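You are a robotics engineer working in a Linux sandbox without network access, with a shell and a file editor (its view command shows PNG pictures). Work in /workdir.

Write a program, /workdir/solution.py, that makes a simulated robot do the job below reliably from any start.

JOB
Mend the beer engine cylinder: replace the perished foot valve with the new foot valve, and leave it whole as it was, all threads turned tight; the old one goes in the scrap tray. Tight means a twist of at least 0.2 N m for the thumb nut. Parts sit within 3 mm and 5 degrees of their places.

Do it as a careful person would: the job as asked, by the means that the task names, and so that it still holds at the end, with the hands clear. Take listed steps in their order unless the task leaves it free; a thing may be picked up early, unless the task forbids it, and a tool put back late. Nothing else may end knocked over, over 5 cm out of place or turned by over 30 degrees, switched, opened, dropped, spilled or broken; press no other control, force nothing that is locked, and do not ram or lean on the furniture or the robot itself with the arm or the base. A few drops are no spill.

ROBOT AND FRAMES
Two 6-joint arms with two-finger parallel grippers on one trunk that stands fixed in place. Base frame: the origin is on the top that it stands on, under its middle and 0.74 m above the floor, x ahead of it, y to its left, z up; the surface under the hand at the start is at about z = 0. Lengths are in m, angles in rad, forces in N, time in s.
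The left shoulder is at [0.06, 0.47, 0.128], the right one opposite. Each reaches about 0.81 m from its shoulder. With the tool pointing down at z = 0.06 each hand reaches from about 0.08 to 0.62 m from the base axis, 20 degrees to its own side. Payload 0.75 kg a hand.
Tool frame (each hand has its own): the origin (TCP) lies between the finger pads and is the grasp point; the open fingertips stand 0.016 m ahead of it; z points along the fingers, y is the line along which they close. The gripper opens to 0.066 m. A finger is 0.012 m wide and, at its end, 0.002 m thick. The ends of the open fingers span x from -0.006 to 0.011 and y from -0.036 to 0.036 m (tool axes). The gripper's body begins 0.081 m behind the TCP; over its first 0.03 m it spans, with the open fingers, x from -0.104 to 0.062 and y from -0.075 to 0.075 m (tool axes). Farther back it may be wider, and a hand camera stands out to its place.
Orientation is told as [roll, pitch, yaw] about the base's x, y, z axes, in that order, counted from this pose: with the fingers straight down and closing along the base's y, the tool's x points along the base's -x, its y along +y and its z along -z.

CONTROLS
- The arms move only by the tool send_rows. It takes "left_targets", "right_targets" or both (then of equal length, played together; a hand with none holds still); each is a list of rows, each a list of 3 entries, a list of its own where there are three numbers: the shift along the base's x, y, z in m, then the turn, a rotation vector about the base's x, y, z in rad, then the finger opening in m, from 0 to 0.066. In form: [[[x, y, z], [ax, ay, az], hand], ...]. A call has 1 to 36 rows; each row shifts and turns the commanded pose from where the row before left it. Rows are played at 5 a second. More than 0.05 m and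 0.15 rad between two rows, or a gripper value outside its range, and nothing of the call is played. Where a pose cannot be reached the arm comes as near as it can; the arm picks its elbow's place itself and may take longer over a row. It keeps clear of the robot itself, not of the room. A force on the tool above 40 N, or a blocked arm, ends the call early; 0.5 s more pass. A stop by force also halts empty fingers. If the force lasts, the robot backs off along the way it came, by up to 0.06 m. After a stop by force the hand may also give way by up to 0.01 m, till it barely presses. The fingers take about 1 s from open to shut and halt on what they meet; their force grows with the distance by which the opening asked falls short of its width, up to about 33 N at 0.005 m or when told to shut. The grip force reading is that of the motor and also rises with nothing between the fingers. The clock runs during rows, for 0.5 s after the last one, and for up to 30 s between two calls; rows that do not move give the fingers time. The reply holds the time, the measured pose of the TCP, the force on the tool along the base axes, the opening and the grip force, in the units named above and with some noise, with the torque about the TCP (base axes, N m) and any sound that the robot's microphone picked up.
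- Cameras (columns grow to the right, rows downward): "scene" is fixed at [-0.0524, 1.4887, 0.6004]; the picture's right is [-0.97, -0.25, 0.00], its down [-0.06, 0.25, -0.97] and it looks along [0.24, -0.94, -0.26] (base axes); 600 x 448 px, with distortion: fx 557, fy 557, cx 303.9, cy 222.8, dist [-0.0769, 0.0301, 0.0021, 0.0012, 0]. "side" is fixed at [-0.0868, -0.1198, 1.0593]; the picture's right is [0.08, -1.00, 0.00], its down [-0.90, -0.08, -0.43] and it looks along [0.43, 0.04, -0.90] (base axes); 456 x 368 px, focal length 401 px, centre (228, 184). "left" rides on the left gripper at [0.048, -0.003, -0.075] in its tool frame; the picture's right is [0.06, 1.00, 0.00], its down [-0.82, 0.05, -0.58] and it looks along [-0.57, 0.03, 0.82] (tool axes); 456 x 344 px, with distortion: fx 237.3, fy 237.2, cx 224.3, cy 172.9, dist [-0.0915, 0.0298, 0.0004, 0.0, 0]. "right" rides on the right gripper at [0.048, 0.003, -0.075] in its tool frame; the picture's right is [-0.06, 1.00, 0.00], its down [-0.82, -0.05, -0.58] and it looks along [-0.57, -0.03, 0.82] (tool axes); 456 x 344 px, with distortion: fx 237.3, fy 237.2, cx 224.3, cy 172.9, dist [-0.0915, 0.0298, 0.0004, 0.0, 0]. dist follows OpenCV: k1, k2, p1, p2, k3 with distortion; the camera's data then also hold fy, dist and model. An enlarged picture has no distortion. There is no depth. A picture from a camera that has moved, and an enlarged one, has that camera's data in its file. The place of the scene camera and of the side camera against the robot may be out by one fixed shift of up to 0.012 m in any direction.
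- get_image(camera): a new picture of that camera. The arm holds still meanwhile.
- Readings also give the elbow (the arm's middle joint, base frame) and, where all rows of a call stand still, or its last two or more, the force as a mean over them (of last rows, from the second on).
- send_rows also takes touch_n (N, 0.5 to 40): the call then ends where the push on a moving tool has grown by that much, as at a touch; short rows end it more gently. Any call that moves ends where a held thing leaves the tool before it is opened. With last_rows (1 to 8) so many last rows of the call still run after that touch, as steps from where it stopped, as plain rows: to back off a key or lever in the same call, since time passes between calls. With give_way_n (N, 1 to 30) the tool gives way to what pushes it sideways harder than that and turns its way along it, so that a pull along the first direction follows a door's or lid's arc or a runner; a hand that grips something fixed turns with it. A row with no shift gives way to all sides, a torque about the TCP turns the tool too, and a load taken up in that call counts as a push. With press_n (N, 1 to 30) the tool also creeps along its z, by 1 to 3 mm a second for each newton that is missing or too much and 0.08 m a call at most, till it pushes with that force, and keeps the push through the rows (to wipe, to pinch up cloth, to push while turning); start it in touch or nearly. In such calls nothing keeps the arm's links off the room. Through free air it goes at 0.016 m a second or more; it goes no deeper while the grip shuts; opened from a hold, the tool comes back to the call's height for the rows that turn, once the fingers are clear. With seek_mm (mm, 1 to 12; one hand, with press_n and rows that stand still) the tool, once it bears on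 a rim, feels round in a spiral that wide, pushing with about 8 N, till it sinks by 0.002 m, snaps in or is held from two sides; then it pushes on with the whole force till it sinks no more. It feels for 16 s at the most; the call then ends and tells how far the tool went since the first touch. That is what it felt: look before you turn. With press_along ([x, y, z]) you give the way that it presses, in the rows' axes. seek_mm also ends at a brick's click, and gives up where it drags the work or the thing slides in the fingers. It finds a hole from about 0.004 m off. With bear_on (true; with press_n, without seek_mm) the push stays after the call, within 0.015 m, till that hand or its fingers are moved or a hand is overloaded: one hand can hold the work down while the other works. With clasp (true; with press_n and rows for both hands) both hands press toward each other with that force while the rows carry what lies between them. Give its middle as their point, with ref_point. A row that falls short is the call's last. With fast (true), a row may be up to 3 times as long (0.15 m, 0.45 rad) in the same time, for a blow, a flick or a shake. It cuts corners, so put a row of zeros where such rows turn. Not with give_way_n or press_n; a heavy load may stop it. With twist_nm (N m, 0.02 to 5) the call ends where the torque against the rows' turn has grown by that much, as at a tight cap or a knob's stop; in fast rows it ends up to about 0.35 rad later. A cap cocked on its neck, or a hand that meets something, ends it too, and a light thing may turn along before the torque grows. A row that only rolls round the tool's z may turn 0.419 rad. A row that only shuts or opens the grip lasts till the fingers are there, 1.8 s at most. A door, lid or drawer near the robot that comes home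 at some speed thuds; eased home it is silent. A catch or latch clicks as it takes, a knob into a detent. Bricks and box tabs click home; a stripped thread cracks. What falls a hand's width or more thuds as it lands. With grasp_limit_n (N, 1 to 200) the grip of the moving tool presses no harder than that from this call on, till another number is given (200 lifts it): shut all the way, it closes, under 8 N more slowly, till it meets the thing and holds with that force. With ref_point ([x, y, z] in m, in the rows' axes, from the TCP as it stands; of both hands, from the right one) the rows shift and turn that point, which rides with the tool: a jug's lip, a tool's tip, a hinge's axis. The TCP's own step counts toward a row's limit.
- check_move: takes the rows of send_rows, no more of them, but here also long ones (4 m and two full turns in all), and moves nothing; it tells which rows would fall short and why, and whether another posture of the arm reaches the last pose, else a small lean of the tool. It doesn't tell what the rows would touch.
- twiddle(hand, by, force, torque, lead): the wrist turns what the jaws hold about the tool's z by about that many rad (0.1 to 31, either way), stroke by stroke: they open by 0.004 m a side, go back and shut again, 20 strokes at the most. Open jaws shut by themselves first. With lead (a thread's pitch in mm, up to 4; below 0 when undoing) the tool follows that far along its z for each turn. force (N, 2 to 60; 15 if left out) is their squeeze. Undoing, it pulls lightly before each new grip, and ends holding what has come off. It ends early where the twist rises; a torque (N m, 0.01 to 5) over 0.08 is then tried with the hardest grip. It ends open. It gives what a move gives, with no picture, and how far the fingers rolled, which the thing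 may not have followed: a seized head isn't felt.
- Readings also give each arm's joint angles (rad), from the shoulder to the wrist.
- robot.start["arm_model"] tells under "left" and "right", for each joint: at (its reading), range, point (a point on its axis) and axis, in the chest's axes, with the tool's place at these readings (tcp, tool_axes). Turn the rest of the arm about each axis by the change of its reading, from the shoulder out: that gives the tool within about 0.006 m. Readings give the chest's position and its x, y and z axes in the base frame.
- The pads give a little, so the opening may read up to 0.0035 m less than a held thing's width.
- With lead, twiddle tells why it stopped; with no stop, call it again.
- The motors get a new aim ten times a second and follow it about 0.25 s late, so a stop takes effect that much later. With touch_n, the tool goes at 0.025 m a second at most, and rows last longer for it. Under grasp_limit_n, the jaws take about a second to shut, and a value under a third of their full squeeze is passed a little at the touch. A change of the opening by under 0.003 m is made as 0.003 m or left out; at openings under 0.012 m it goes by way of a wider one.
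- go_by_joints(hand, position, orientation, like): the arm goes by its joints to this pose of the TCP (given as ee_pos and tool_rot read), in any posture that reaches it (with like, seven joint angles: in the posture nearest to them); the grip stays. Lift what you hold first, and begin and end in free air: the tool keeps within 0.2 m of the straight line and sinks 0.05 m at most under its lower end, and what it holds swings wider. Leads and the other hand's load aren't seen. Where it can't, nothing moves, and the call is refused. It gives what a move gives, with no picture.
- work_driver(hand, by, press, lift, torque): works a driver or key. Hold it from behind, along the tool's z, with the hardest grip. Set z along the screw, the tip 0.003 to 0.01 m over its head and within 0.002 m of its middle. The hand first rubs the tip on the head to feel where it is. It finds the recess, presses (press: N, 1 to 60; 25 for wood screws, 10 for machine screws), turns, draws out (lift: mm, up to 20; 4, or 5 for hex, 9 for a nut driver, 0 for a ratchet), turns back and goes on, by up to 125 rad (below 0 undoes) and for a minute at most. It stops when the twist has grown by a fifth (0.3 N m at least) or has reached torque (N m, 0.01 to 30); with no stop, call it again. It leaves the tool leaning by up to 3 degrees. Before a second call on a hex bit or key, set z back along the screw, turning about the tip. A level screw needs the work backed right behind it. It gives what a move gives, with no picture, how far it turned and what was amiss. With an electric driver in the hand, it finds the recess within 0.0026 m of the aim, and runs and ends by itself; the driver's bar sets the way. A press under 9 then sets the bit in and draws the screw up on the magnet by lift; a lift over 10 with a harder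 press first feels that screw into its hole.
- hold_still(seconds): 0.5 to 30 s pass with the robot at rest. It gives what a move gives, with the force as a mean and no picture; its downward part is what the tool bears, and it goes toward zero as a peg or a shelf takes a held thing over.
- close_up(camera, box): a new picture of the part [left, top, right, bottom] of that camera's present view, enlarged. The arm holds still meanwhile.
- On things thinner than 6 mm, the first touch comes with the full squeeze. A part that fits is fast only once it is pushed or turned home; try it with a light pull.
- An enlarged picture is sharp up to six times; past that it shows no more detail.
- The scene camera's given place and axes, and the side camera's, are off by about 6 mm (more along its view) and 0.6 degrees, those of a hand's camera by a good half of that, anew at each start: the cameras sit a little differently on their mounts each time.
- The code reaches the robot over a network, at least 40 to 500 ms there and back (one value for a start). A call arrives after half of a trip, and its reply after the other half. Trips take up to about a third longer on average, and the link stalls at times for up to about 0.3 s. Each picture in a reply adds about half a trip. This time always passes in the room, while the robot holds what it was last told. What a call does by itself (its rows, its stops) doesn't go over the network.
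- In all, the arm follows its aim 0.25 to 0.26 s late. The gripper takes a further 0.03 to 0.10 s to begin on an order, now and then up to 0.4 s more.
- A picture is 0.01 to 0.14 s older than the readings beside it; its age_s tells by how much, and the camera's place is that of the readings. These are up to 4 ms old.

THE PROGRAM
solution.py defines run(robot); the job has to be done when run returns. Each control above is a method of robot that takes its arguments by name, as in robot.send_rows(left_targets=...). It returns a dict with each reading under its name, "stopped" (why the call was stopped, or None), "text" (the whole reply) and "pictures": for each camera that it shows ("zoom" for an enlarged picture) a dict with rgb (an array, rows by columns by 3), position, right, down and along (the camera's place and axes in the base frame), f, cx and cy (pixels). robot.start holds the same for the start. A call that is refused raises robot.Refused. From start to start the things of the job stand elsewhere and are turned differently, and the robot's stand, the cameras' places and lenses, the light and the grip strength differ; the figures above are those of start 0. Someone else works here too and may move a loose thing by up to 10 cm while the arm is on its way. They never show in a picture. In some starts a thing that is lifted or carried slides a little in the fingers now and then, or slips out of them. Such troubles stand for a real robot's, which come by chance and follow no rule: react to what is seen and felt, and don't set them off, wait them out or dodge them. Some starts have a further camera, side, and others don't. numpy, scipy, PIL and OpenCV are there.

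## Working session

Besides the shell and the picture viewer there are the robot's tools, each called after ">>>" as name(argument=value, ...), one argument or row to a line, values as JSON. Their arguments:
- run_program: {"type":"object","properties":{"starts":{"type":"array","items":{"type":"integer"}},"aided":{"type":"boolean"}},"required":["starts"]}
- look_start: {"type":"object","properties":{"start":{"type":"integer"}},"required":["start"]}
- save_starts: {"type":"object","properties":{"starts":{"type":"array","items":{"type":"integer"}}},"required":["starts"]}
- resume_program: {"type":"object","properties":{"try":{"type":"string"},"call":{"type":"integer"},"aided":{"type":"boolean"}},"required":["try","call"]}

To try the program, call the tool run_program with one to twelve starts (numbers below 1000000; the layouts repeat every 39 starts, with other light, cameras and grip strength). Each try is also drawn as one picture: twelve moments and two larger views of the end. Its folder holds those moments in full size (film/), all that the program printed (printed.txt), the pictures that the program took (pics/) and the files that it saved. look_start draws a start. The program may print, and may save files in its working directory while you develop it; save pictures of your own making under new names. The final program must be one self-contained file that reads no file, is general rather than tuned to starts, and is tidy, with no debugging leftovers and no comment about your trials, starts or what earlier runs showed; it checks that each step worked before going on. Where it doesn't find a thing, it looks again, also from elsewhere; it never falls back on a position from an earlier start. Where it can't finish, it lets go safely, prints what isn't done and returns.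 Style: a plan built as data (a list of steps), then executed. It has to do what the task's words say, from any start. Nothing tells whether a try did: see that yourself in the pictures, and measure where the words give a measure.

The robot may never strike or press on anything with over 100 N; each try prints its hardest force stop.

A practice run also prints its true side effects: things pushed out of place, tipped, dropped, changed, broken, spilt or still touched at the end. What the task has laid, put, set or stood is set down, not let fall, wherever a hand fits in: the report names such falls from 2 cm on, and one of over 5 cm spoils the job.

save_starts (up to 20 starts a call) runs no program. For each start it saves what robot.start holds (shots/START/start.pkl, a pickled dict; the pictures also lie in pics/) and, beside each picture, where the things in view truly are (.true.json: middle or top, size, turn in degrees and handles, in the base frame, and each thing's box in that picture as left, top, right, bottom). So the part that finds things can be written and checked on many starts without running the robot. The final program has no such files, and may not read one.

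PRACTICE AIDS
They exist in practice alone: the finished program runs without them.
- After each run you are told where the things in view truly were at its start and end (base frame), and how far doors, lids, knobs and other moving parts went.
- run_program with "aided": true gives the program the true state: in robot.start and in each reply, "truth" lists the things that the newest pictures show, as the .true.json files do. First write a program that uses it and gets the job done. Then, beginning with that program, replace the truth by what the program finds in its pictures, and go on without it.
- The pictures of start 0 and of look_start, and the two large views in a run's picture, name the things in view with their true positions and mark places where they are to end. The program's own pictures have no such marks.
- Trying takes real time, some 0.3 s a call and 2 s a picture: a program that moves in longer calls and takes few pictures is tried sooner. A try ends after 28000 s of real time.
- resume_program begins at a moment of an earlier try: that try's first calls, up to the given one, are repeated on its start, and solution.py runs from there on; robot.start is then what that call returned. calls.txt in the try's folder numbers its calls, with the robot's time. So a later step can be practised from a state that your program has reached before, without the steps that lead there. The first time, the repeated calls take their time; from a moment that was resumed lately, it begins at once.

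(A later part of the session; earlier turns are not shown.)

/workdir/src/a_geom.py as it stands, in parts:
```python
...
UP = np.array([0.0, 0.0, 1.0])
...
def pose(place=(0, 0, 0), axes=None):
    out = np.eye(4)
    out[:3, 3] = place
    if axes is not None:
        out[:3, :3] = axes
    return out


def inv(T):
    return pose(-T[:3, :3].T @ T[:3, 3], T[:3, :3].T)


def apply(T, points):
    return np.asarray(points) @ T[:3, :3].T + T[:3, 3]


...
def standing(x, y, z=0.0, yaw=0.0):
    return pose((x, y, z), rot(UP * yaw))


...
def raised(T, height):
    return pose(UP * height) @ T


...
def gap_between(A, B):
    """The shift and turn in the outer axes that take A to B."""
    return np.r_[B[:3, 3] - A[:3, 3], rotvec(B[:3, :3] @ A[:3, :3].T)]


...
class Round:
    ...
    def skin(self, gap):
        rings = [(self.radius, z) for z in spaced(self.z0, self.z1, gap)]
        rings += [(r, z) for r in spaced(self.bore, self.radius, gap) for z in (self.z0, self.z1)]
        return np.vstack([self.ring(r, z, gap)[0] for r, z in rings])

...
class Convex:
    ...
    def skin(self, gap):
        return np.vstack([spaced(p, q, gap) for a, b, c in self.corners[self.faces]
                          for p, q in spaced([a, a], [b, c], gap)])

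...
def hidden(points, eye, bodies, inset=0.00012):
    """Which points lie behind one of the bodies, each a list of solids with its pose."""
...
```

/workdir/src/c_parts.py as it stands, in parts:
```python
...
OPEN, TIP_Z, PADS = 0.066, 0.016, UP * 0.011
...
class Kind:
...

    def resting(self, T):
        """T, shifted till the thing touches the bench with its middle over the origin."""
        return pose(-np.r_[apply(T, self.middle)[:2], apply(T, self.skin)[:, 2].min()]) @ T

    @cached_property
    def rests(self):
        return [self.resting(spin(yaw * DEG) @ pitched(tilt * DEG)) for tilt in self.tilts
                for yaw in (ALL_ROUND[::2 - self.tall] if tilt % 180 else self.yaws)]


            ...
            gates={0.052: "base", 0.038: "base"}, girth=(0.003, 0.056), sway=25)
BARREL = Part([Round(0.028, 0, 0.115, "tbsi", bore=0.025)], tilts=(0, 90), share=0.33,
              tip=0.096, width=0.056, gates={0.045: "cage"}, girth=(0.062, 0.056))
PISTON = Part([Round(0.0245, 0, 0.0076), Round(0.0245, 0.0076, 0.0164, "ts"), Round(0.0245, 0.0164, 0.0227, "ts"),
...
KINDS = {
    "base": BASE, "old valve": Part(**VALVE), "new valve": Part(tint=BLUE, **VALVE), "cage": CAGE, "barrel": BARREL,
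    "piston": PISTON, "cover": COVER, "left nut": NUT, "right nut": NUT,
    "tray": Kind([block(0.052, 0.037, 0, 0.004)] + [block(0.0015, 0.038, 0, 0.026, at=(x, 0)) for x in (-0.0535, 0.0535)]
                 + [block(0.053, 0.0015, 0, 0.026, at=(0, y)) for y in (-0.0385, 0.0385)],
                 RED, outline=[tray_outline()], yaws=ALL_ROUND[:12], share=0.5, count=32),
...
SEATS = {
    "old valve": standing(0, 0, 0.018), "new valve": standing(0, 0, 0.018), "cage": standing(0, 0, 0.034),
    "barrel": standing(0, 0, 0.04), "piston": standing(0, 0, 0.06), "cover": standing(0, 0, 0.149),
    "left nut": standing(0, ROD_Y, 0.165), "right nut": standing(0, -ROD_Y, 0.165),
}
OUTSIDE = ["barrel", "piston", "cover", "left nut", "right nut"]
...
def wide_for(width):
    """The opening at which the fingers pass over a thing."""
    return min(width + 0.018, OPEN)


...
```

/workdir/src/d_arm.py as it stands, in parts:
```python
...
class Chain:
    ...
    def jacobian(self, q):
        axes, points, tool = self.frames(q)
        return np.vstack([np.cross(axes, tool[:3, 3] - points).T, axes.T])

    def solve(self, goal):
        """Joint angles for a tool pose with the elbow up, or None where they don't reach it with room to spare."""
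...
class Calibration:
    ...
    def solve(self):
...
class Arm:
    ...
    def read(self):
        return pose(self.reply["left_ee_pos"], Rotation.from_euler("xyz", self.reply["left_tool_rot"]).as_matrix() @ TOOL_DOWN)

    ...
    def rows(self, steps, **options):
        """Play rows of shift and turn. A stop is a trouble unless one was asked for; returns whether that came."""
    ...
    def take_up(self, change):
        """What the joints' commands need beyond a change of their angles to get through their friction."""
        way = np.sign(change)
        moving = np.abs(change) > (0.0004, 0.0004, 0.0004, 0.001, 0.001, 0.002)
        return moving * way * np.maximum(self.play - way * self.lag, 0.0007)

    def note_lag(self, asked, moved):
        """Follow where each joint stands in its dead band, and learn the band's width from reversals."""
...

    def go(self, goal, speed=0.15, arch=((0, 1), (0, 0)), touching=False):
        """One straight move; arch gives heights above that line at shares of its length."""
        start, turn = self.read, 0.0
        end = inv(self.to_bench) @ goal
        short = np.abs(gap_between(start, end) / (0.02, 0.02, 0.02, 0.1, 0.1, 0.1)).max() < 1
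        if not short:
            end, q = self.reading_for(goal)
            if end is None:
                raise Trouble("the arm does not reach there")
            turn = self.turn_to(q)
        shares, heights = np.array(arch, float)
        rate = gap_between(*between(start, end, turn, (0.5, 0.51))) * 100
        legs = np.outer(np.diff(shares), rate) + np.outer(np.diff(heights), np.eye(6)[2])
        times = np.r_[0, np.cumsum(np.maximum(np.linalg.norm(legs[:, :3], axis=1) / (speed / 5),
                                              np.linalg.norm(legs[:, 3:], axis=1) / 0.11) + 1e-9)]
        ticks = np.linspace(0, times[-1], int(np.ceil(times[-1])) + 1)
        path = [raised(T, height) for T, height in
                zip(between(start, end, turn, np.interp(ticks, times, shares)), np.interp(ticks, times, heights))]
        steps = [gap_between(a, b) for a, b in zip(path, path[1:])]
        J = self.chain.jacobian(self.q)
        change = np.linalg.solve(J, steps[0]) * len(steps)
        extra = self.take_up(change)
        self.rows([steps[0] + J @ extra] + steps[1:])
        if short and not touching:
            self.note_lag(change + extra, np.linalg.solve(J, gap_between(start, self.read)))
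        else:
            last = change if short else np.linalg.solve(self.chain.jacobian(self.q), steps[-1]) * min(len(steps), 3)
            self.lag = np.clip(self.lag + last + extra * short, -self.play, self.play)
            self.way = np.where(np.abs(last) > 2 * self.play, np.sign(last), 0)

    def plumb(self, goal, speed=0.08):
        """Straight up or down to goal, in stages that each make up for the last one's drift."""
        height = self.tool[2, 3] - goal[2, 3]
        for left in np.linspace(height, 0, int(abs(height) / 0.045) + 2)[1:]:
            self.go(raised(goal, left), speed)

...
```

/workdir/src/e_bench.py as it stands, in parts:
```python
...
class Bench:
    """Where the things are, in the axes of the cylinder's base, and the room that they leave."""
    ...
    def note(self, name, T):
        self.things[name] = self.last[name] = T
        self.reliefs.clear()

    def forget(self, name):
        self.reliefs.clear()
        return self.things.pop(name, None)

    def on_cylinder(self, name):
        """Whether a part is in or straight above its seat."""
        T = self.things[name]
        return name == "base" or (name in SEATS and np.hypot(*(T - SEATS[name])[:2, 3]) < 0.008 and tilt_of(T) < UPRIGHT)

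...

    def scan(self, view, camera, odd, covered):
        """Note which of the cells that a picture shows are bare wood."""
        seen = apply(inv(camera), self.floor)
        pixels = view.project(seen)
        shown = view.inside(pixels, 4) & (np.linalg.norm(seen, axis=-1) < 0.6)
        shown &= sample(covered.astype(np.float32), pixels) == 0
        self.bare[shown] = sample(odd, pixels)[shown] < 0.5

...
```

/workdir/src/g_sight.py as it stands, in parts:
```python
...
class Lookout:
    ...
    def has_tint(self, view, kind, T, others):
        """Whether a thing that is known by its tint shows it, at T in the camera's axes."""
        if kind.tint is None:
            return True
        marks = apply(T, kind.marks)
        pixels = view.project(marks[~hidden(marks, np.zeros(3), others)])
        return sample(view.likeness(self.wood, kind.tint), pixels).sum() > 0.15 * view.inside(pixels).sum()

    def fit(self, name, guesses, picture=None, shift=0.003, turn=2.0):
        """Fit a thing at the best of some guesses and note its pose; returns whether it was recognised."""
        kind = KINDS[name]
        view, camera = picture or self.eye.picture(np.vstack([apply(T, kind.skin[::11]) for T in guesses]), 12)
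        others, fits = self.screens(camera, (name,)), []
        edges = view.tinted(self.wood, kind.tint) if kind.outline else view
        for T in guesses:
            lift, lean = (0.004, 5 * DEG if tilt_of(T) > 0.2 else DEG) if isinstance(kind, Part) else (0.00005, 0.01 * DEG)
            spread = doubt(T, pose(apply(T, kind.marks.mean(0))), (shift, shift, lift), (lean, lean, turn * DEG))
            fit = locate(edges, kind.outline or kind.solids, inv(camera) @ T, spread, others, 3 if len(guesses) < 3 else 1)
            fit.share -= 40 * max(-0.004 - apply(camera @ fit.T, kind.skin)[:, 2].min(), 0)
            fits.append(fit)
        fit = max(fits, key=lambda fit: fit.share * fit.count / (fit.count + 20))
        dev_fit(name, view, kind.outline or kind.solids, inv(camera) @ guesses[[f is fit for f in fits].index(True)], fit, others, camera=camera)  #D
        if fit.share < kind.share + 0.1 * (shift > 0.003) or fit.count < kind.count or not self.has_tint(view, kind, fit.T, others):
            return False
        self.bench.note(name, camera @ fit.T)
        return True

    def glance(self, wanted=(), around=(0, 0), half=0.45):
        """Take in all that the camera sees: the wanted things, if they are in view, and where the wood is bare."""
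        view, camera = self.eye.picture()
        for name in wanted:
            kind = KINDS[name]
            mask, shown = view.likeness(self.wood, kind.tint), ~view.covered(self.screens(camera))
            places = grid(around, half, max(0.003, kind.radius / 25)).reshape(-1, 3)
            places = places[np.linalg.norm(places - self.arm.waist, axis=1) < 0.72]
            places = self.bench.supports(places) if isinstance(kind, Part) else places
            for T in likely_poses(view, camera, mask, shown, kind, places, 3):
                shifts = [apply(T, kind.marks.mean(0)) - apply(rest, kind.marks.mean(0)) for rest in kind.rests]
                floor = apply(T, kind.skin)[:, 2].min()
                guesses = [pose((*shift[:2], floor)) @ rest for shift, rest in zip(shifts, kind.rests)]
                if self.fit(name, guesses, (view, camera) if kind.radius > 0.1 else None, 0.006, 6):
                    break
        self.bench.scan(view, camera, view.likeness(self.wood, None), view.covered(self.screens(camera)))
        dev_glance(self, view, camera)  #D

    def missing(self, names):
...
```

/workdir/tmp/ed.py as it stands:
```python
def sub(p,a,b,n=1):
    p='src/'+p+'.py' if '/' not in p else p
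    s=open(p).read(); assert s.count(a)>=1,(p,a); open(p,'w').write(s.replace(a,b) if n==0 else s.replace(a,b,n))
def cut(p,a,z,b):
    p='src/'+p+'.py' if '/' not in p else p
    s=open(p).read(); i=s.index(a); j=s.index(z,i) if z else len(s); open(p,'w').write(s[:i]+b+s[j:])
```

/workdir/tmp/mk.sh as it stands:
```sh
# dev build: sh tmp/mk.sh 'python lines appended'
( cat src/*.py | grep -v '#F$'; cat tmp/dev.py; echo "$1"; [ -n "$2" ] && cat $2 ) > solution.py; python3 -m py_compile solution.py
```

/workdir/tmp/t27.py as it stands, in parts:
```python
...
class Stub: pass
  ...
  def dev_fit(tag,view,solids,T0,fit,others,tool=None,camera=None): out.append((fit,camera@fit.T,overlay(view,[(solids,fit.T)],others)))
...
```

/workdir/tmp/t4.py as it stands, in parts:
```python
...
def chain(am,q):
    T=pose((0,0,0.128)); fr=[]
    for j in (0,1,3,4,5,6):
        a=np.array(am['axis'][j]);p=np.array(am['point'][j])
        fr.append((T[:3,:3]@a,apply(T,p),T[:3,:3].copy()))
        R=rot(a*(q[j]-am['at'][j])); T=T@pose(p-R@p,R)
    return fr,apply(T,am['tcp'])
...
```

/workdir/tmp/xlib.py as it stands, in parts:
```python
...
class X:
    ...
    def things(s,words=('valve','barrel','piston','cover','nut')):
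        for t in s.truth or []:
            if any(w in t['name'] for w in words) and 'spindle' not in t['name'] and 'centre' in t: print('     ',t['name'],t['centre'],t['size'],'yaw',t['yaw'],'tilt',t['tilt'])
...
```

```bash
cd /workdir && cat > tmp/e17.py <<'EOF'
exec(open('tmp/ed.py').read())
cut('d_arm','''        J = self.chain.jacobian(self.q)
        change = np.linalg.solve(J, steps[0]) * len(steps)''','    def plumb','''        q, J = self.q, self.chain.jacobian(self.q)
        change = np.linalg.solve(J, steps[0]) * len(steps)
        extra = self.take_up(change)
        steps[0] = steps[0] + J @ extra
        self.rows(steps)
        if short and not touching:
            self.note_lag(change + extra, np.linalg.solve(J, gap_between(start, self.read)))
        else:
            self.reckon_lag(q, steps)

''')
sub('d_arm','''    def go(self, goal''','''    def reckon_lag(self, q, steps):
        """Work out where steps from these joint angles have left each joint in its dead band."""
        for step in steps:
            change = np.linalg.solve(self.chain.jacobian(q), step)
            q, lag = q + change, self.lag + change
            self.lag, self.way = np.clip(lag, -self.play, self.play), np.sign(lag) * (np.abs(lag) > 1.5 * self.play)

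    def go(self, goal''')
sub('c_parts','    return min(width + 0.018, OPEN)','    return min(max(width + 0.018, 0.04), OPEN)')
sub('c_parts','tilts=(0, 90), share=0.33,\n              tip=0.096','tilts=(0, 90),\n              tip=0.096')
sub('e_bench','''    def scan(self''','''    def clashes(self, name, T):
        """Whether a thing at T would be sunk into another."""
        points = apply(T, KINDS[name].skin[::5])
        others = [(KINDS[other].solids, place) for other, place in self.things.items() if other != name]
        return hidden(points, points + UP * 1e-5, others, 0.003).mean() > 0.2

    def scan(self''')
cut('g_sight','''            fit.share -= 40 * max(''','    def glance','''            fit.share -= 40 * max(kind.depth(camera @ fit.T) - 0.004, 0) + self.bench.clashes(name, camera @ fit.T)
            fits.append(fit)
        fit = max(fits, key=lambda fit: fit.share * fit.count / (fit.count + 20))
        dev_fit(name, view, kind.outline or kind.solids, inv(camera) @ guesses[[f is fit for f in fits].index(True)], fit, others, camera=camera)  #D
        if fit.share < kind.share + 0.1 * (shift > 0.003) or fit.count < kind.count or not self.has_tint(view, kind, fit.T, others):
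            return False
        T = camera @ fit.T
        back = (camera - T)[:3, 3]
        self.bench.note(name, pose(back / back[2] * max(kind.depth(T) - 0.0015, 0)) @ T)
        return True

''')
sub('c_parts','''    def resting(self, T):
        """T, shifted till the thing touches the bench with its middle over the origin."""
        return pose(-np.r_[apply(T, self.middle)[:2], apply(T, self.skin)[:, 2].min()]) @ T
''','''    def depth(self, T):
        """How far the thing at T reaches down into the bench."""
        return -apply(T, self.skin)[:, 2].min()

    def resting(self, T):
        """T, shifted till the thing touches the bench with its middle over the origin."""
        return pose(np.r_[-apply(T, self.middle)[:2], self.depth(T)]) @ T
''')
sub('g_sight','''                floor = apply(T, kind.skin)[:, 2].min()
                guesses = [pose((*shift[:2], floor)) @ rest''','''                guesses = [pose((*shift[:2], -kind.depth(T))) @ rest''')
EOF
python3 tmp/e17.py && cat tmp/lib.sh && cat > tmp/t29.py <<'EOF'
import time
b=Bench(); b.note('base',np.eye(4))
for n in ['old valve','cage']+OUTSIDE: b.note(n,SEATS[n])
def share(name,T):
    points = apply(T, KINDS[name].skin[::5]); others = [(KINDS[o].solids, p) for o, p in b.things.items() if o != name]
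    return hidden(points, points + UP * 1e-5, others, 0.003).mean().round(2)
for n in b.things:
    t=time.time(); print(n,[share(n,raised(b.things[n],d)) for d in (0,-0.002,-0.004,0.003)],round(time.time()-t,3))
for n in ['old valve','cage']+OUTSIDE: b.forget(n)
print('valve in seat',[share('old valve',raised(SEATS['old valve'],d)) for d in (0,-0.002,-0.004)])
for p in ((0,.057),(.011,.057),(.009,-.006)): print('rack',[share('rack',standing(*p,0,y)) for y in (0,1.57)])
print('valve',[share('old valve',pose((0.01,0.02,0))@r) for r in KINDS['old valve'].rests[::8]])
EOF
sh tmp/lib.sh tmp/t29.py
```

```text
( cat src/*.py | grep -v '#F$'; cat tmp/dev.py; echo "import sys; sys.path.insert(0,'/workdir/tmp'); LOG[0]=sys.stdout; DEV['pics']=False; from mont import mont"; cat $1 ) > tmp/_lib$$.py; f=tmp/_lib$$.py; shift; python3 $f "$@"; rm $f
base [np.float64(0.01), np.float64(0.0), np.float64(0.0), np.float64(0.0)] 0.073
old valve [np.float64(0.33), np.float64(0.37), np.float64(0.55), np.float64(0.56)] 0.008
cage [np.float64(0.01), np.float64(0.01), np.float64(0.22), np.float64(0.09)] 0.012
barrel [np.float64(0.0), np.float64(0.0), np.float64(0.0), np.float64(0.04)] 0.014
piston [np.float64(0.05), np.float64(0.06), np.float64(0.0), np.float64(0.01)] 0.016
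cover [np.float64(0.0), np.float64(0.0), np.float64(0.0), np.float64(0.0)] 0.034
left nut [np.float64(0.02), np.float64(0.02), np.float64(0.14), np.float64(0.0)] 0.007
right nut [np.float64(0.02), np.float64(0.02), np.float64(0.14), np.float64(0.0)] 0.005
valve in seat [np.float64(0.18), np.float64(0.23), np.float64(0.45)]
rack [np.float64(0.28), np.float64(0.16)]
rack [np.float64(0.28), np.float64(0.16)]
rack [np.float64(0.54), np.float64(0.32)]
valve [np.float64(0.71), np.float64(0.71), np.float64(0.72), np.float64(0.72), np.float64(0.7)]
```

```bash
cd /workdir && cat > tmp/e18.py <<'EOF'
exec(open('tmp/ed.py').read())
cut('e_bench','    def clashes','    def scan','''    def buried(self, name):
        """Whether a thing is noted in the midst of another, where it can't be."""
        middle = apply(self.things[name], [KINDS[name].middle])
        others = [(KINDS[other].solids, T) for other, T in self.things.items() if other != name]
        return hidden(middle, middle + UP * 1e-5, others, 0.003)[0] and not self.on_cylinder(name)

''')
sub('g_sight',' + self.bench.clashes(name, camera @ fit.T)','')
sub('g_sight','''None, 0.006, 6):
                    break
''','''None, 0.006, 6):
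                    if not self.bench.buried(name):
                        break
                    self.bench.forget(name)
''')
EOF
python3 tmp/e18.py && sh tmp/mk.sh 'LAST=99'
```

```text
(no output)
```

>>> run_program(
  starts=[17,20,22,25,26,27,28,29],
)

```text
start 17: the program ran to its end; ended at 948 s after 665 calls; force stops 0; side effects: none; picture: runs/033_start17/film.png
truly, at the start (base frame, m): foot valve middle [0.294, 0.319, 0.017], turned -180.0 degrees; valve cage middle [0.251, 0.19, 0.047], turned -89.0 degrees; steel barrel middle [0.251, 0.19, 0.097], turned -89.0 degrees; piston middle [0.251, 0.19, 0.136], turned -89.0 degrees; top cover middle [0.251, 0.19, 0.165], turned -89.0 degrees; thumb nut middle [0.25, 0.24, 0.172], turned -89.0 degrees; thumb nut middle [0.253, 0.14, 0.172], turned -89.0 degrees; scrap tray top [0.331, 0.038, 0.004], turned 112.0 degrees; tasting glass middle [0.318, -0.614, 0.035], turned 91.0 degrees; tasting glass middle [0.23, -0.616, 0.035], turned 91.0 degrees; tasting glass middle [0.406, -0.612, 0.035], turned 91.0 degrees; red miniature middle [0.407, -0.697, 0.053], turned -89.0 degrees; valve spindle middle [0.336, -0.208, 0.043], turned 91.0 degrees; coil spring middle [0.278, -0.209, 0.037], turned 91.0 degrees; leaflet middle [0.582, -0.322, 0.133], turned -89.0 degrees; blue miniature middle [0.409, -0.763, 0.053], turned -89.0 degrees
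truly, at the end (base frame, m): foot valve middle [0.251, 0.19, 0.035], turned -160.0 degrees; valve cage middle [0.252, 0.19, 0.047], turned -89.0 degrees; steel barrel middle [0.251, 0.19, 0.097], turned -89.0 degrees; piston middle [0.252, 0.19, 0.136], turned -89.0 degrees; top cover middle [0.251, 0.191, 0.165], turned -89.0 degrees; thumb nut middle [0.25, 0.24, 0.172], turned -69.0 degrees; thumb nut middle [0.253, 0.14, 0.172], turned 44.0 degrees; perished foot valve middle [0.33, 0.037, 0.021], turned -91.0 degrees; scrap tray top [0.331, 0.038, 0.004], turned 112.0 degrees; tasting glass middle [0.318, -0.614, 0.035], turned 91.0 degrees; tasting glass middle [0.23, -0.616, 0.035], turned 91.0 degrees; tasting glass middle [0.406, -0.612, 0.035], turned 91.0 degrees; red miniature middle [0.407, -0.697, 0.053], turned -89.0 degrees; valve spindle middle [0.336, -0.208, 0.043], turned 91.0 degrees; coil spring middle [0.278, -0.209, 0.037], turned 91.0 degrees; leaflet middle [0.582, -0.322, 0.133], turned -89.0 degrees
The cylinder is whole again with its new valve, and the old one is in the scrap tray.

start 20: the program ran to its end; ended at 1020 s after 785 calls; force stops 0; side effects: none; picture: runs/033_start20/film.png
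truly, at the start (base frame, m): foot valve middle [0.115, 0.221, 0.017], turned 137.0 degrees; valve cage middle [0.215, 0.168, 0.047], turned -85.0 degrees; steel barrel middle [0.215, 0.168, 0.097], turned -85.0 degrees; piston middle [0.215, 0.168, 0.136], turned -85.0 degrees; top cover middle [0.215, 0.168, 0.165], turned -85.0 degrees; thumb nut middle [0.21, 0.218, 0.172], turned -85.0 degrees; thumb nut middle [0.22, 0.119, 0.172], turned -85.0 degrees; scrap tray top [0.329, -0.001, 0.004], turned -106.0 degrees; tasting glass middle [0.337, -0.629, 0.035], turned 95.0 degrees; tasting glass middle [0.249, -0.637, 0.035], turned 95.0 degrees; tasting glass middle [0.424, -0.621, 0.035], turned 95.0 degrees; valve spindle middle [0.326, -0.223, 0.043], turned 95.0 degrees; coil spring middle [0.269, -0.228, 0.037], turned 95.0 degrees; red miniature middle [0.431, -0.705, 0.053], turned -85.0 degrees; leaflet middle [0.514, 0.237, 0.133], turned -86.0 degrees; leaflet middle [0.58, -0.32, 0.133], turned -85.0 degrees
truly, at the end (base frame, m): foot valve middle [0.215, 0.169, 0.035], turned 138.0 degrees; valve cage middle [0.215, 0.169, 0.047], turned -86.0 degrees; steel barrel middle [0.215, 0.169, 0.097], turned -115.0 degrees; piston middle [0.214, 0.169, 0.136], turned -84.0 degrees; top cover middle [0.214, 0.169, 0.165], turned -85.0 degrees; thumb nut middle [0.21, 0.218, 0.172], turned -47.0 degrees; thumb nut middle [0.22, 0.119, 0.172], turned 77.0 degrees; perished foot valve middle [0.329, -0.001, 0.021], turned -63.0 degrees; scrap tray top [0.33, -0.001, 0.004], turned -106.0 degrees; tasting glass middle [0.337, -0.629, 0.035], turned 95.0 degrees; tasting glass middle [0.249, -0.637, 0.035], turned 95.0 degrees; tasting glass middle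 [0.424, -0.621, 0.035], turned 95.0 degrees; leaflet middle [0.514, 0.237, 0.133], turned -86.0 degrees; valve spindle middle [0.326, -0.223, 0.043], turned 95.0 degrees; coil spring middle [0.269, -0.228, 0.037], turned 95.0 degrees; red miniature middle [0.431, -0.705, 0.053], turned -85.0 degrees
The cylinder is whole again with its new valve, and the old one is in the scrap tray.

start 22: the program ran to its end; ended at 259 s after 137 calls; force stops 0; side effects: none; picture: runs/033_start22/film.png
truly, at the start (base frame, m): foot valve middle [0.263, 0.333, 0.017], turned -117.0 degrees; valve cage middle [0.241, 0.198, 0.047], turned -87.0 degrees; steel barrel middle [0.241, 0.198, 0.097], turned -87.0 degrees; piston middle [0.241, 0.198, 0.136], turned -87.0 degrees; top cover middle [0.241, 0.198, 0.165], turned -87.0 degrees; thumb nut middle [0.238, 0.248, 0.172], turned -87.0 degrees; thumb nut middle [0.243, 0.149, 0.172], turned -87.0 degrees; scrap tray top [0.31, -0.014, 0.004], turned -70.0 degrees; tasting glass middle [0.324, -0.604, 0.035], turned 93.0 degrees; tasting glass middle [0.236, -0.608, 0.035], turned 93.0 degrees; tasting glass middle [0.412, -0.6, 0.035], turned 93.0 degrees; red miniature middle [0.415, -0.685, 0.053], turned -87.0 degrees; valve spindle middle [0.333, -0.198, 0.043], turned 93.0 degrees; coil spring middle [0.275, -0.2, 0.037], turned 93.0 degrees; leaflet middle [0.569, 0.202, 0.133], turned -87.0 degrees; leaflet middle [0.582, -0.307, 0.133], turned -87.0 degrees
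truly, at the end (base frame, m): foot valve middle [0.263, 0.333, 0.017], turned -117.0 degrees; valve cage middle [0.241, 0.198, 0.047], turned -87.0 degrees; steel barrel middle [0.241, 0.198, 0.098], turned -87.0 degrees; piston middle [0.241, 0.198, 0.136], turned -87.0 degrees; top cover middle [0.241, 0.198, 0.165], turned -87.0 degrees; thumb nut middle [0.239, 0.25, 0.179], turned 114.0 degrees; thumb nut middle [0.243, 0.149, 0.172], turned -87.0 degrees; scrap tray top [0.31, -0.014, 0.004], turned -70.0 degrees; tasting glass middle [0.324, -0.604, 0.035], turned 93.0 degrees; tasting glass middle [0.236, -0.608, 0.035], turned 93.0 degrees; tasting glass middle [0.412, -0.6, 0.035], turned 93.0 degrees; red miniature middle [0.415, -0.685, 0.053], turned -87.0 degrees; valve spindle middle [0.333, -0.198, 0.043], turned 93.0 degrees; coil spring middle [0.275, -0.2, 0.037], turned 93.0 degrees; leaflet middle [0.582, -0.307, 0.133], turned -87.0 degrees; leaflet middle [0.569, 0.202, 0.133], turned -87.0 degrees
Trouble while trying to take off the left nut: the arm was stopped (stopped in row 12 (left hand): the held thing left the tool; the commanded pose is now the measured one)
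Trouble while trying to take off the left nut: the arm was stopped (stopped in row 13 (left hand): the held thing left the tool; the commanded pose is now the measured one)
Trouble while trying to take off the left nut: the hand has no room at the left nut
Trouble while trying to take off the left nut: the hand has no room at the left nut
Not done: take off the left nut; take off the right nut; take off the cover; take out the piston; take off the barrel; take out the valve cage; put the perished valve in the scrap tray; fit the new valve; put back the valve cage; put back the barrel; put back the piston; put back the cover; run the left nut down; run the right nut down; tighten the nuts; make sure that the cylinder is whole; make sure that the perished valve is in the scrap tray; take the hand clear

start 25: the program ran to its end; ended at 1184 s after 708 calls; force stops 0; side effects: none; picture: runs/033_start25/film.png
truly, at the start (base frame, m): foot valve middle [0.055, 0.124, 0.017], turned -80.0 degrees; steel barrel middle [0.219, 0.177, 0.097], turned -87.0 degrees; piston middle [0.219, 0.177, 0.136], turned -87.0 degrees; top cover middle [0.219, 0.177, 0.165], turned -87.0 degrees; thumb nut middle [0.217, 0.227, 0.172], turned -87.0 degrees; thumb nut middle [0.221, 0.127, 0.172], turned -87.0 degrees; scrap tray top [0.364, -0.011, 0.004], turned -77.0 degrees; tasting glass middle [0.302, -0.625, 0.035], turned 93.0 degrees; tasting glass middle [0.39, -0.621, 0.035], turned 93.0 degrees; tasting glass middle [0.214, -0.629, 0.035], turned 93.0 degrees; red miniature middle [0.393, -0.706, 0.053], turned -87.0 degrees; leaflet middle [0.56, -0.328, 0.133], turned -87.0 degrees; valve spindle middle [0.311, -0.219, 0.043], turned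 93.0 degrees; coil spring middle [0.253, -0.222, 0.037], turned 93.0 degrees; leaflet middle [0.519, 0.189, 0.133], turned -88.0 degrees; blue miniature middle [0.396, -0.772, 0.053], turned -87.0 degrees
truly, at the end (base frame, m): foot valve middle [0.219, 0.178, 0.035], turned -66.0 degrees; valve cage middle [0.219, 0.178, 0.047], turned -88.0 degrees; steel barrel middle [0.218, 0.178, 0.097], turned -103.0 degrees; piston middle [0.219, 0.178, 0.136], turned -87.0 degrees; top cover middle [0.219, 0.178, 0.165], turned -88.0 degrees; thumb nut middle [0.217, 0.227, 0.172], turned 104.0 degrees; thumb nut middle [0.221, 0.127, 0.172], turned 4.0 degrees; perished foot valve middle [0.338, 0.007, 0.018], turned 140.0 degrees; scrap tray top [0.364, -0.011, 0.004], turned -77.0 degrees; tasting glass middle [0.302, -0.625, 0.035], turned 93.0 degrees; tasting glass middle [0.39, -0.621, 0.035], turned 93.0 degrees; tasting glass middle [0.214, -0.629, 0.035], turned 93.0 degrees; red miniature middle [0.393, -0.706, 0.053], turned -87.0 degrees; leaflet middle [0.56, -0.328, 0.133], turned -87.0 degrees; leaflet middle [0.519, 0.189, 0.133], turned -88.0 degrees; valve spindle middle [0.311, -0.219, 0.043], turned 93.0 degrees
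The cylinder is whole again with its new valve, and the old one is in the scrap tray.

start 26: the program ran to its end; ended at 1324 s after 833 calls; force stops 0; side effects: none; picture: runs/033_start26/film.png
truly, at the start (base frame, m): foot valve middle [0.197, 0.189, 0.017], turned -139.0 degrees; valve cage middle [0.311, 0.172, 0.047], turned -96.0 degrees; steel barrel middle [0.311, 0.172, 0.097], turned -96.0 degrees; piston middle [0.311, 0.172, 0.136], turned -96.0 degrees; top cover middle [0.311, 0.172, 0.165], turned -96.0 degrees; thumb nut middle [0.316, 0.222, 0.172], turned -96.0 degrees; thumb nut middle [0.305, 0.123, 0.172], turned -96.0 degrees; scrap tray top [0.435, 0.222, 0.004], turned -170.0 degrees; tasting glass middle [0.269, -0.633, 0.035], turned 84.0 degrees; tasting glass middle [0.356, -0.643, 0.035], turned 84.0 degrees; tasting glass middle [0.181, -0.623, 0.035], turned 84.0 degrees; leaflet middle [0.57, -0.38, 0.133], turned -96.0 degrees; valve spindle middle [0.341, -0.234, 0.043], turned 84.0 degrees; coil spring middle [0.283, -0.227, 0.037], turned 84.0 degrees; red miniature middle [0.346, -0.727, 0.053], turned -96.0 degrees; sealing ring middle [0.29, -0.169, 0.033], turned 84.0 degrees
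truly, at the end (base frame, m): foot valve middle [0.31, 0.173, 0.035], turned -145.0 degrees; valve cage middle [0.311, 0.173, 0.047], turned -67.0 degrees; steel barrel middle [0.311, 0.174, 0.097], turned -111.0 degrees; piston middle [0.311, 0.173, 0.136], turned -96.0 degrees; top cover middle [0.311, 0.173, 0.165], turned -96.0 degrees; thumb nut middle [0.316, 0.222, 0.172], turned -77.0 degrees; thumb nut middle [0.305, 0.123, 0.172], turned 50.0 degrees; perished foot valve middle [0.435, 0.221, 0.021], turned -67.0 degrees; scrap tray top [0.435, 0.222, 0.004], turned -170.0 degrees; tasting glass middle [0.269, -0.633, 0.035], turned 84.0 degrees; tasting glass middle [0.356, -0.643, 0.035], turned 84.0 degrees; tasting glass middle [0.181, -0.623, 0.035], turned 84.0 degrees; leaflet middle [0.57, -0.38, 0.133], turned -96.0 degrees; valve spindle middle [0.341, -0.234, 0.043], turned 84.0 degrees; coil spring middle [0.283, -0.227, 0.037], turned 84.0 degrees; scrap tray middle [0.435, 0.222, 0.013], turned -170.0 degrees
The cylinder is whole again with its new valve, and the old one is in the scrap tray.

start 27: the program ran to its end; ended at 382 s after 217 calls; force stops 0; side effects: cylinder piston is still touched; picture: runs/033_start27/film.png
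truly, at the start (base frame, m): foot valve middle [0.453, 0.148, 0.017], turned 60.0 degrees; valve cage middle [0.329, 0.123, 0.047], turned -95.0 degrees; steel barrel middle [0.329, 0.123, 0.097], turned -95.0 degrees; piston middle [0.329, 0.123, 0.136], turned -95.0 degrees; top cover middle [0.329, 0.123, 0.165], turned -95.0 degrees; thumb nut middle [0.334, 0.173, 0.172], turned -95.0 degrees; thumb nut middle [0.324, 0.074, 0.172], turned -95.0 degrees; scrap tray top [0.415, -0.048, 0.004], turned 80.0 degrees; valve spindle middle [0.367, -0.282, 0.043], turned 85.0 degrees; coil spring middle [0.309, -0.276, 0.037], turned 85.0 degrees; tasting glass middle [0.302, -0.683, 0.035], turned 85.0 degrees; tasting glass middle [0.215, -0.674, 0.035], turned 85.0 degrees; tasting glass middle [0.39, -0.691, 0.035], turned 85.0 degrees; leaflet middle [0.598, -0.424, 0.133], turned -95.0 degrees; sealing ring middle [0.314, -0.219, 0.033], turned 85.0 degrees; measure badge middle [0.372, -0.226, 0.022], turned -95.0 degrees
truly, at the end (base frame, m): foot valve middle [0.453, 0.148, 0.017], turned 60.0 degrees; valve cage middle [0.329, 0.123, 0.047], turned -95.0 degrees; steel barrel middle [0.329, 0.123, 0.098], turned -95.0 degrees; piston middle [0.331, 0.121, 0.228], turned -95.0 degrees; top cover middle [0.398, 0.397, 0.016], turned -51.0 degrees; thumb nut middle [0.189, 0.135, 0.007], turned -150.0 degrees; thumb nut middle [0.342, 0.3, 0.007], turned -128.0 degrees; scrap tray top [0.415, -0.048, 0.004], turned 80.0 degrees; scrap tray middle [0.415, -0.048, 0.013], turned 80.0 degrees; valve spindle middle [0.367, -0.282, 0.043], turned 85.0 degrees; coil spring middle [0.309, -0.276, 0.037], turned 85.0 degrees; leaflet middle [0.623, 0.11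, 0.133], turned -92.0 degrees; tasting glass middle [0.302, -0.683, 0.035], turned 85.0 degrees; tasting glass middle [0.215, -0.674, 0.035], turned 85.0 degrees; tasting glass middle [0.39, -0.691, 0.035], turned 85.0 degrees; leaflet middle [0.598, -0.424, 0.133], turned -95.0 degrees
Trouble while trying to take out the piston: the arm does not reach there
Trouble while trying to take out the piston: the arm does not reach there
Trouble while trying to take out the piston: the arm does not reach there
Trouble while trying to take out the piston: the arm does not reach there
Trouble while trying to let go safely: the arm does not reach there
Trouble while trying to let go safely: the arm does not reach there
Trouble while trying to let go safely: the arm does not reach there
Trouble while trying to let go safely: the arm does not reach there
Not done: take out the piston; take off the barrel; take out the valve cage; put the perished valve in the scrap tray; fit the new valve; put back the valve cage; put back the barrel; put back the piston; put back the cover; run the left nut down; run the right nut down; tighten the nuts; make sure that the cylinder is whole; make sure that the perished valve is in the scrap tray; take the hand clear

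start 28: the program ran to its end; ended at 1053 s after 771 calls; force stops 0; side effects: none; picture: runs/033_start28/film.png
truly, at the start (base frame, m): foot valve middle [0.328, 0.345, 0.017], turned -142.0 degrees; valve cage middle [0.266, 0.186, 0.047], turned -89.0 degrees; steel barrel middle [0.266, 0.186, 0.097], turned -89.0 degrees; piston middle [0.266, 0.186, 0.136], turned -89.0 degrees; top cover middle [0.266, 0.186, 0.165], turned -89.0 degrees; thumb nut middle [0.266, 0.236, 0.172], turned -89.0 degrees; thumb nut middle [0.267, 0.136, 0.172], turned -89.0 degrees; scrap tray top [0.409, 0.114, 0.004], turned -71.0 degrees; tasting glass middle [0.324, -0.619, 0.035], turned 91.0 degrees; tasting glass middle [0.236, -0.62, 0.035], turned 91.0 degrees; tasting glass middle [0.412, -0.618, 0.035], turned 91.0 degrees; red miniature middle [0.412, -0.703, 0.053], turned -89.0 degrees; valve spindle middle [0.346, -0.213, 0.043], turned 91.0 degrees; coil spring middle [0.288, -0.214, 0.037], turned 91.0 degrees; leaflet middle [0.591, -0.331, 0.133], turned -89.0 degrees; blue miniature middle [0.413, -0.769, 0.053], turned -89.0 degrees
truly, at the end (base frame, m): foot valve middle [0.267, 0.186, 0.035], turned -172.0 degrees; valve cage middle [0.265, 0.186, 0.047], turned -90.0 degrees; steel barrel middle [0.266, 0.187, 0.097], turned -90.0 degrees; piston middle [0.266, 0.187, 0.136], turned -90.0 degrees; top cover middle [0.267, 0.186, 0.165], turned -89.0 degrees; thumb nut middle [0.266, 0.236, 0.172], turned -4.0 degrees; thumb nut middle [0.267, 0.136, 0.172], turned 31.0 degrees; perished foot valve middle [0.408, 0.113, 0.021], turned -79.0 degrees; scrap tray top [0.409, 0.114, 0.004], turned -71.0 degrees; tasting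 glass middle [0.324, -0.619, 0.035], turned 91.0 degrees; tasting glass middle [0.236, -0.62, 0.035], turned 91.0 degrees; tasting glass middle [0.412, -0.618, 0.035], turned 91.0 degrees; red miniature middle [0.412, -0.703, 0.053], turned -89.0 degrees; valve spindle middle [0.346, -0.213, 0.043], turned 91.0 degrees; coil spring middle [0.288, -0.214, 0.037], turned 91.0 degrees; leaflet middle [0.591, -0.331, 0.133], turned -89.0 degrees
Trouble while trying to put back the piston: the piston does not sit in its place
The cylinder is whole again with its new valve, and the old one is in the scrap tray.

start 29: the program ran to its end; ended at 730 s after 397 calls; force stops 0; side effects: none; picture: runs/033_start29/film.png
truly, at the start (base frame, m): foot valve middle [0.506, 0.175, 0.017], turned 126.0 degrees; valve cage middle [0.338, 0.147, 0.047], turned -97.0 degrees; steel barrel middle [0.338, 0.147, 0.097], turned -97.0 degrees; piston middle [0.338, 0.147, 0.136], turned -97.0 degrees; top cover middle [0.338, 0.147, 0.165], turned -97.0 degrees; thumb nut middle [0.344, 0.197, 0.172], turned -97.0 degrees; thumb nut middle [0.332, 0.098, 0.172], turned -97.0 degrees; scrap tray top [0.356, -0.058, 0.004], turned -120.0 degrees; leaflet middle [0.592, -0.407, 0.133], turned -97.0 degrees; tasting glass middle [0.376, -0.668, 0.035], turned 83.0 degrees; valve spindle middle [0.364, -0.259, 0.043], turned 83.0 degrees; tasting glass middle [0.289, -0.657, 0.035], turned 83.0 degrees; coil spring middle [0.307, -0.252, 0.037], turned 83.0 degrees; tasting glass middle [0.201, -0.647, 0.035], turned 83.0 degrees; measure badge middle [0.371, -0.203, 0.022], turned -97.0 degrees; red miniature middle [0.365, -0.752, 0.053], turned -97.0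 degrees
truly, at the end (base frame, m): foot valve middle [0.506, 0.175, 0.017], turned 126.0 degrees; steel barrel middle [0.072, 0.112, 0.058], turned -82.0 degrees; piston middle [0.134, 0.029, 0.076], turned -125.0 degrees; top cover middle [0.383, 0.355, 0.016], turned -67.0 degrees; thumb nut middle [0.197, 0.167, 0.007], turned -105.0 degrees; thumb nut middle [0.191, 0.098, 0.007], turned 152.0 degrees; perished foot valve middle [0.334, -0.056, 0.018], turned -115.0 degrees; scrap tray top [0.356, -0.056, 0.004], turned -119.0 degrees; leaflet middle [0.592, -0.407, 0.133], turned -97.0 degrees; valve spindle middle [0.364, -0.259, 0.043], turned 83.0 degrees; tasting glass middle [0.376, -0.668, 0.035], turned 83.0 degrees; tasting glass middle [0.289, -0.657, 0.035], turned 83.0 degrees; coil spring middle [0.307, -0.252, 0.037], turned 83.0 degrees; tasting glass middle [0.201, -0.647, 0.035], turned 83.0 degrees; measure badge middle [0.371, -0.203, 0.022], turned -97.0 degrees; sealing ring middle [0.314, -0.194, 0.033], turned 83.0 degrees
Trouble while trying to put the perished valve in the scrap tray: the old valve is not in the tray
Trouble while trying to put the perished valve in the scrap tray: the hand has no room at the old valve
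Trouble while trying to put the perished valve in the scrap tray: the hand has no room at the old valve
Trouble while trying to put the perished valve in the scrap tray: the hand has no room at the old valve
Not done: put the perished valve in the scrap tray; fit the new valve; put back the valve cage; put back the barrel; put back the piston; put back the cover; run the left nut down; run the right nut down; tighten the nuts; make sure that the cylinder is whole; make sure that the perished valve is in the scrap tray; take the hand clear
```

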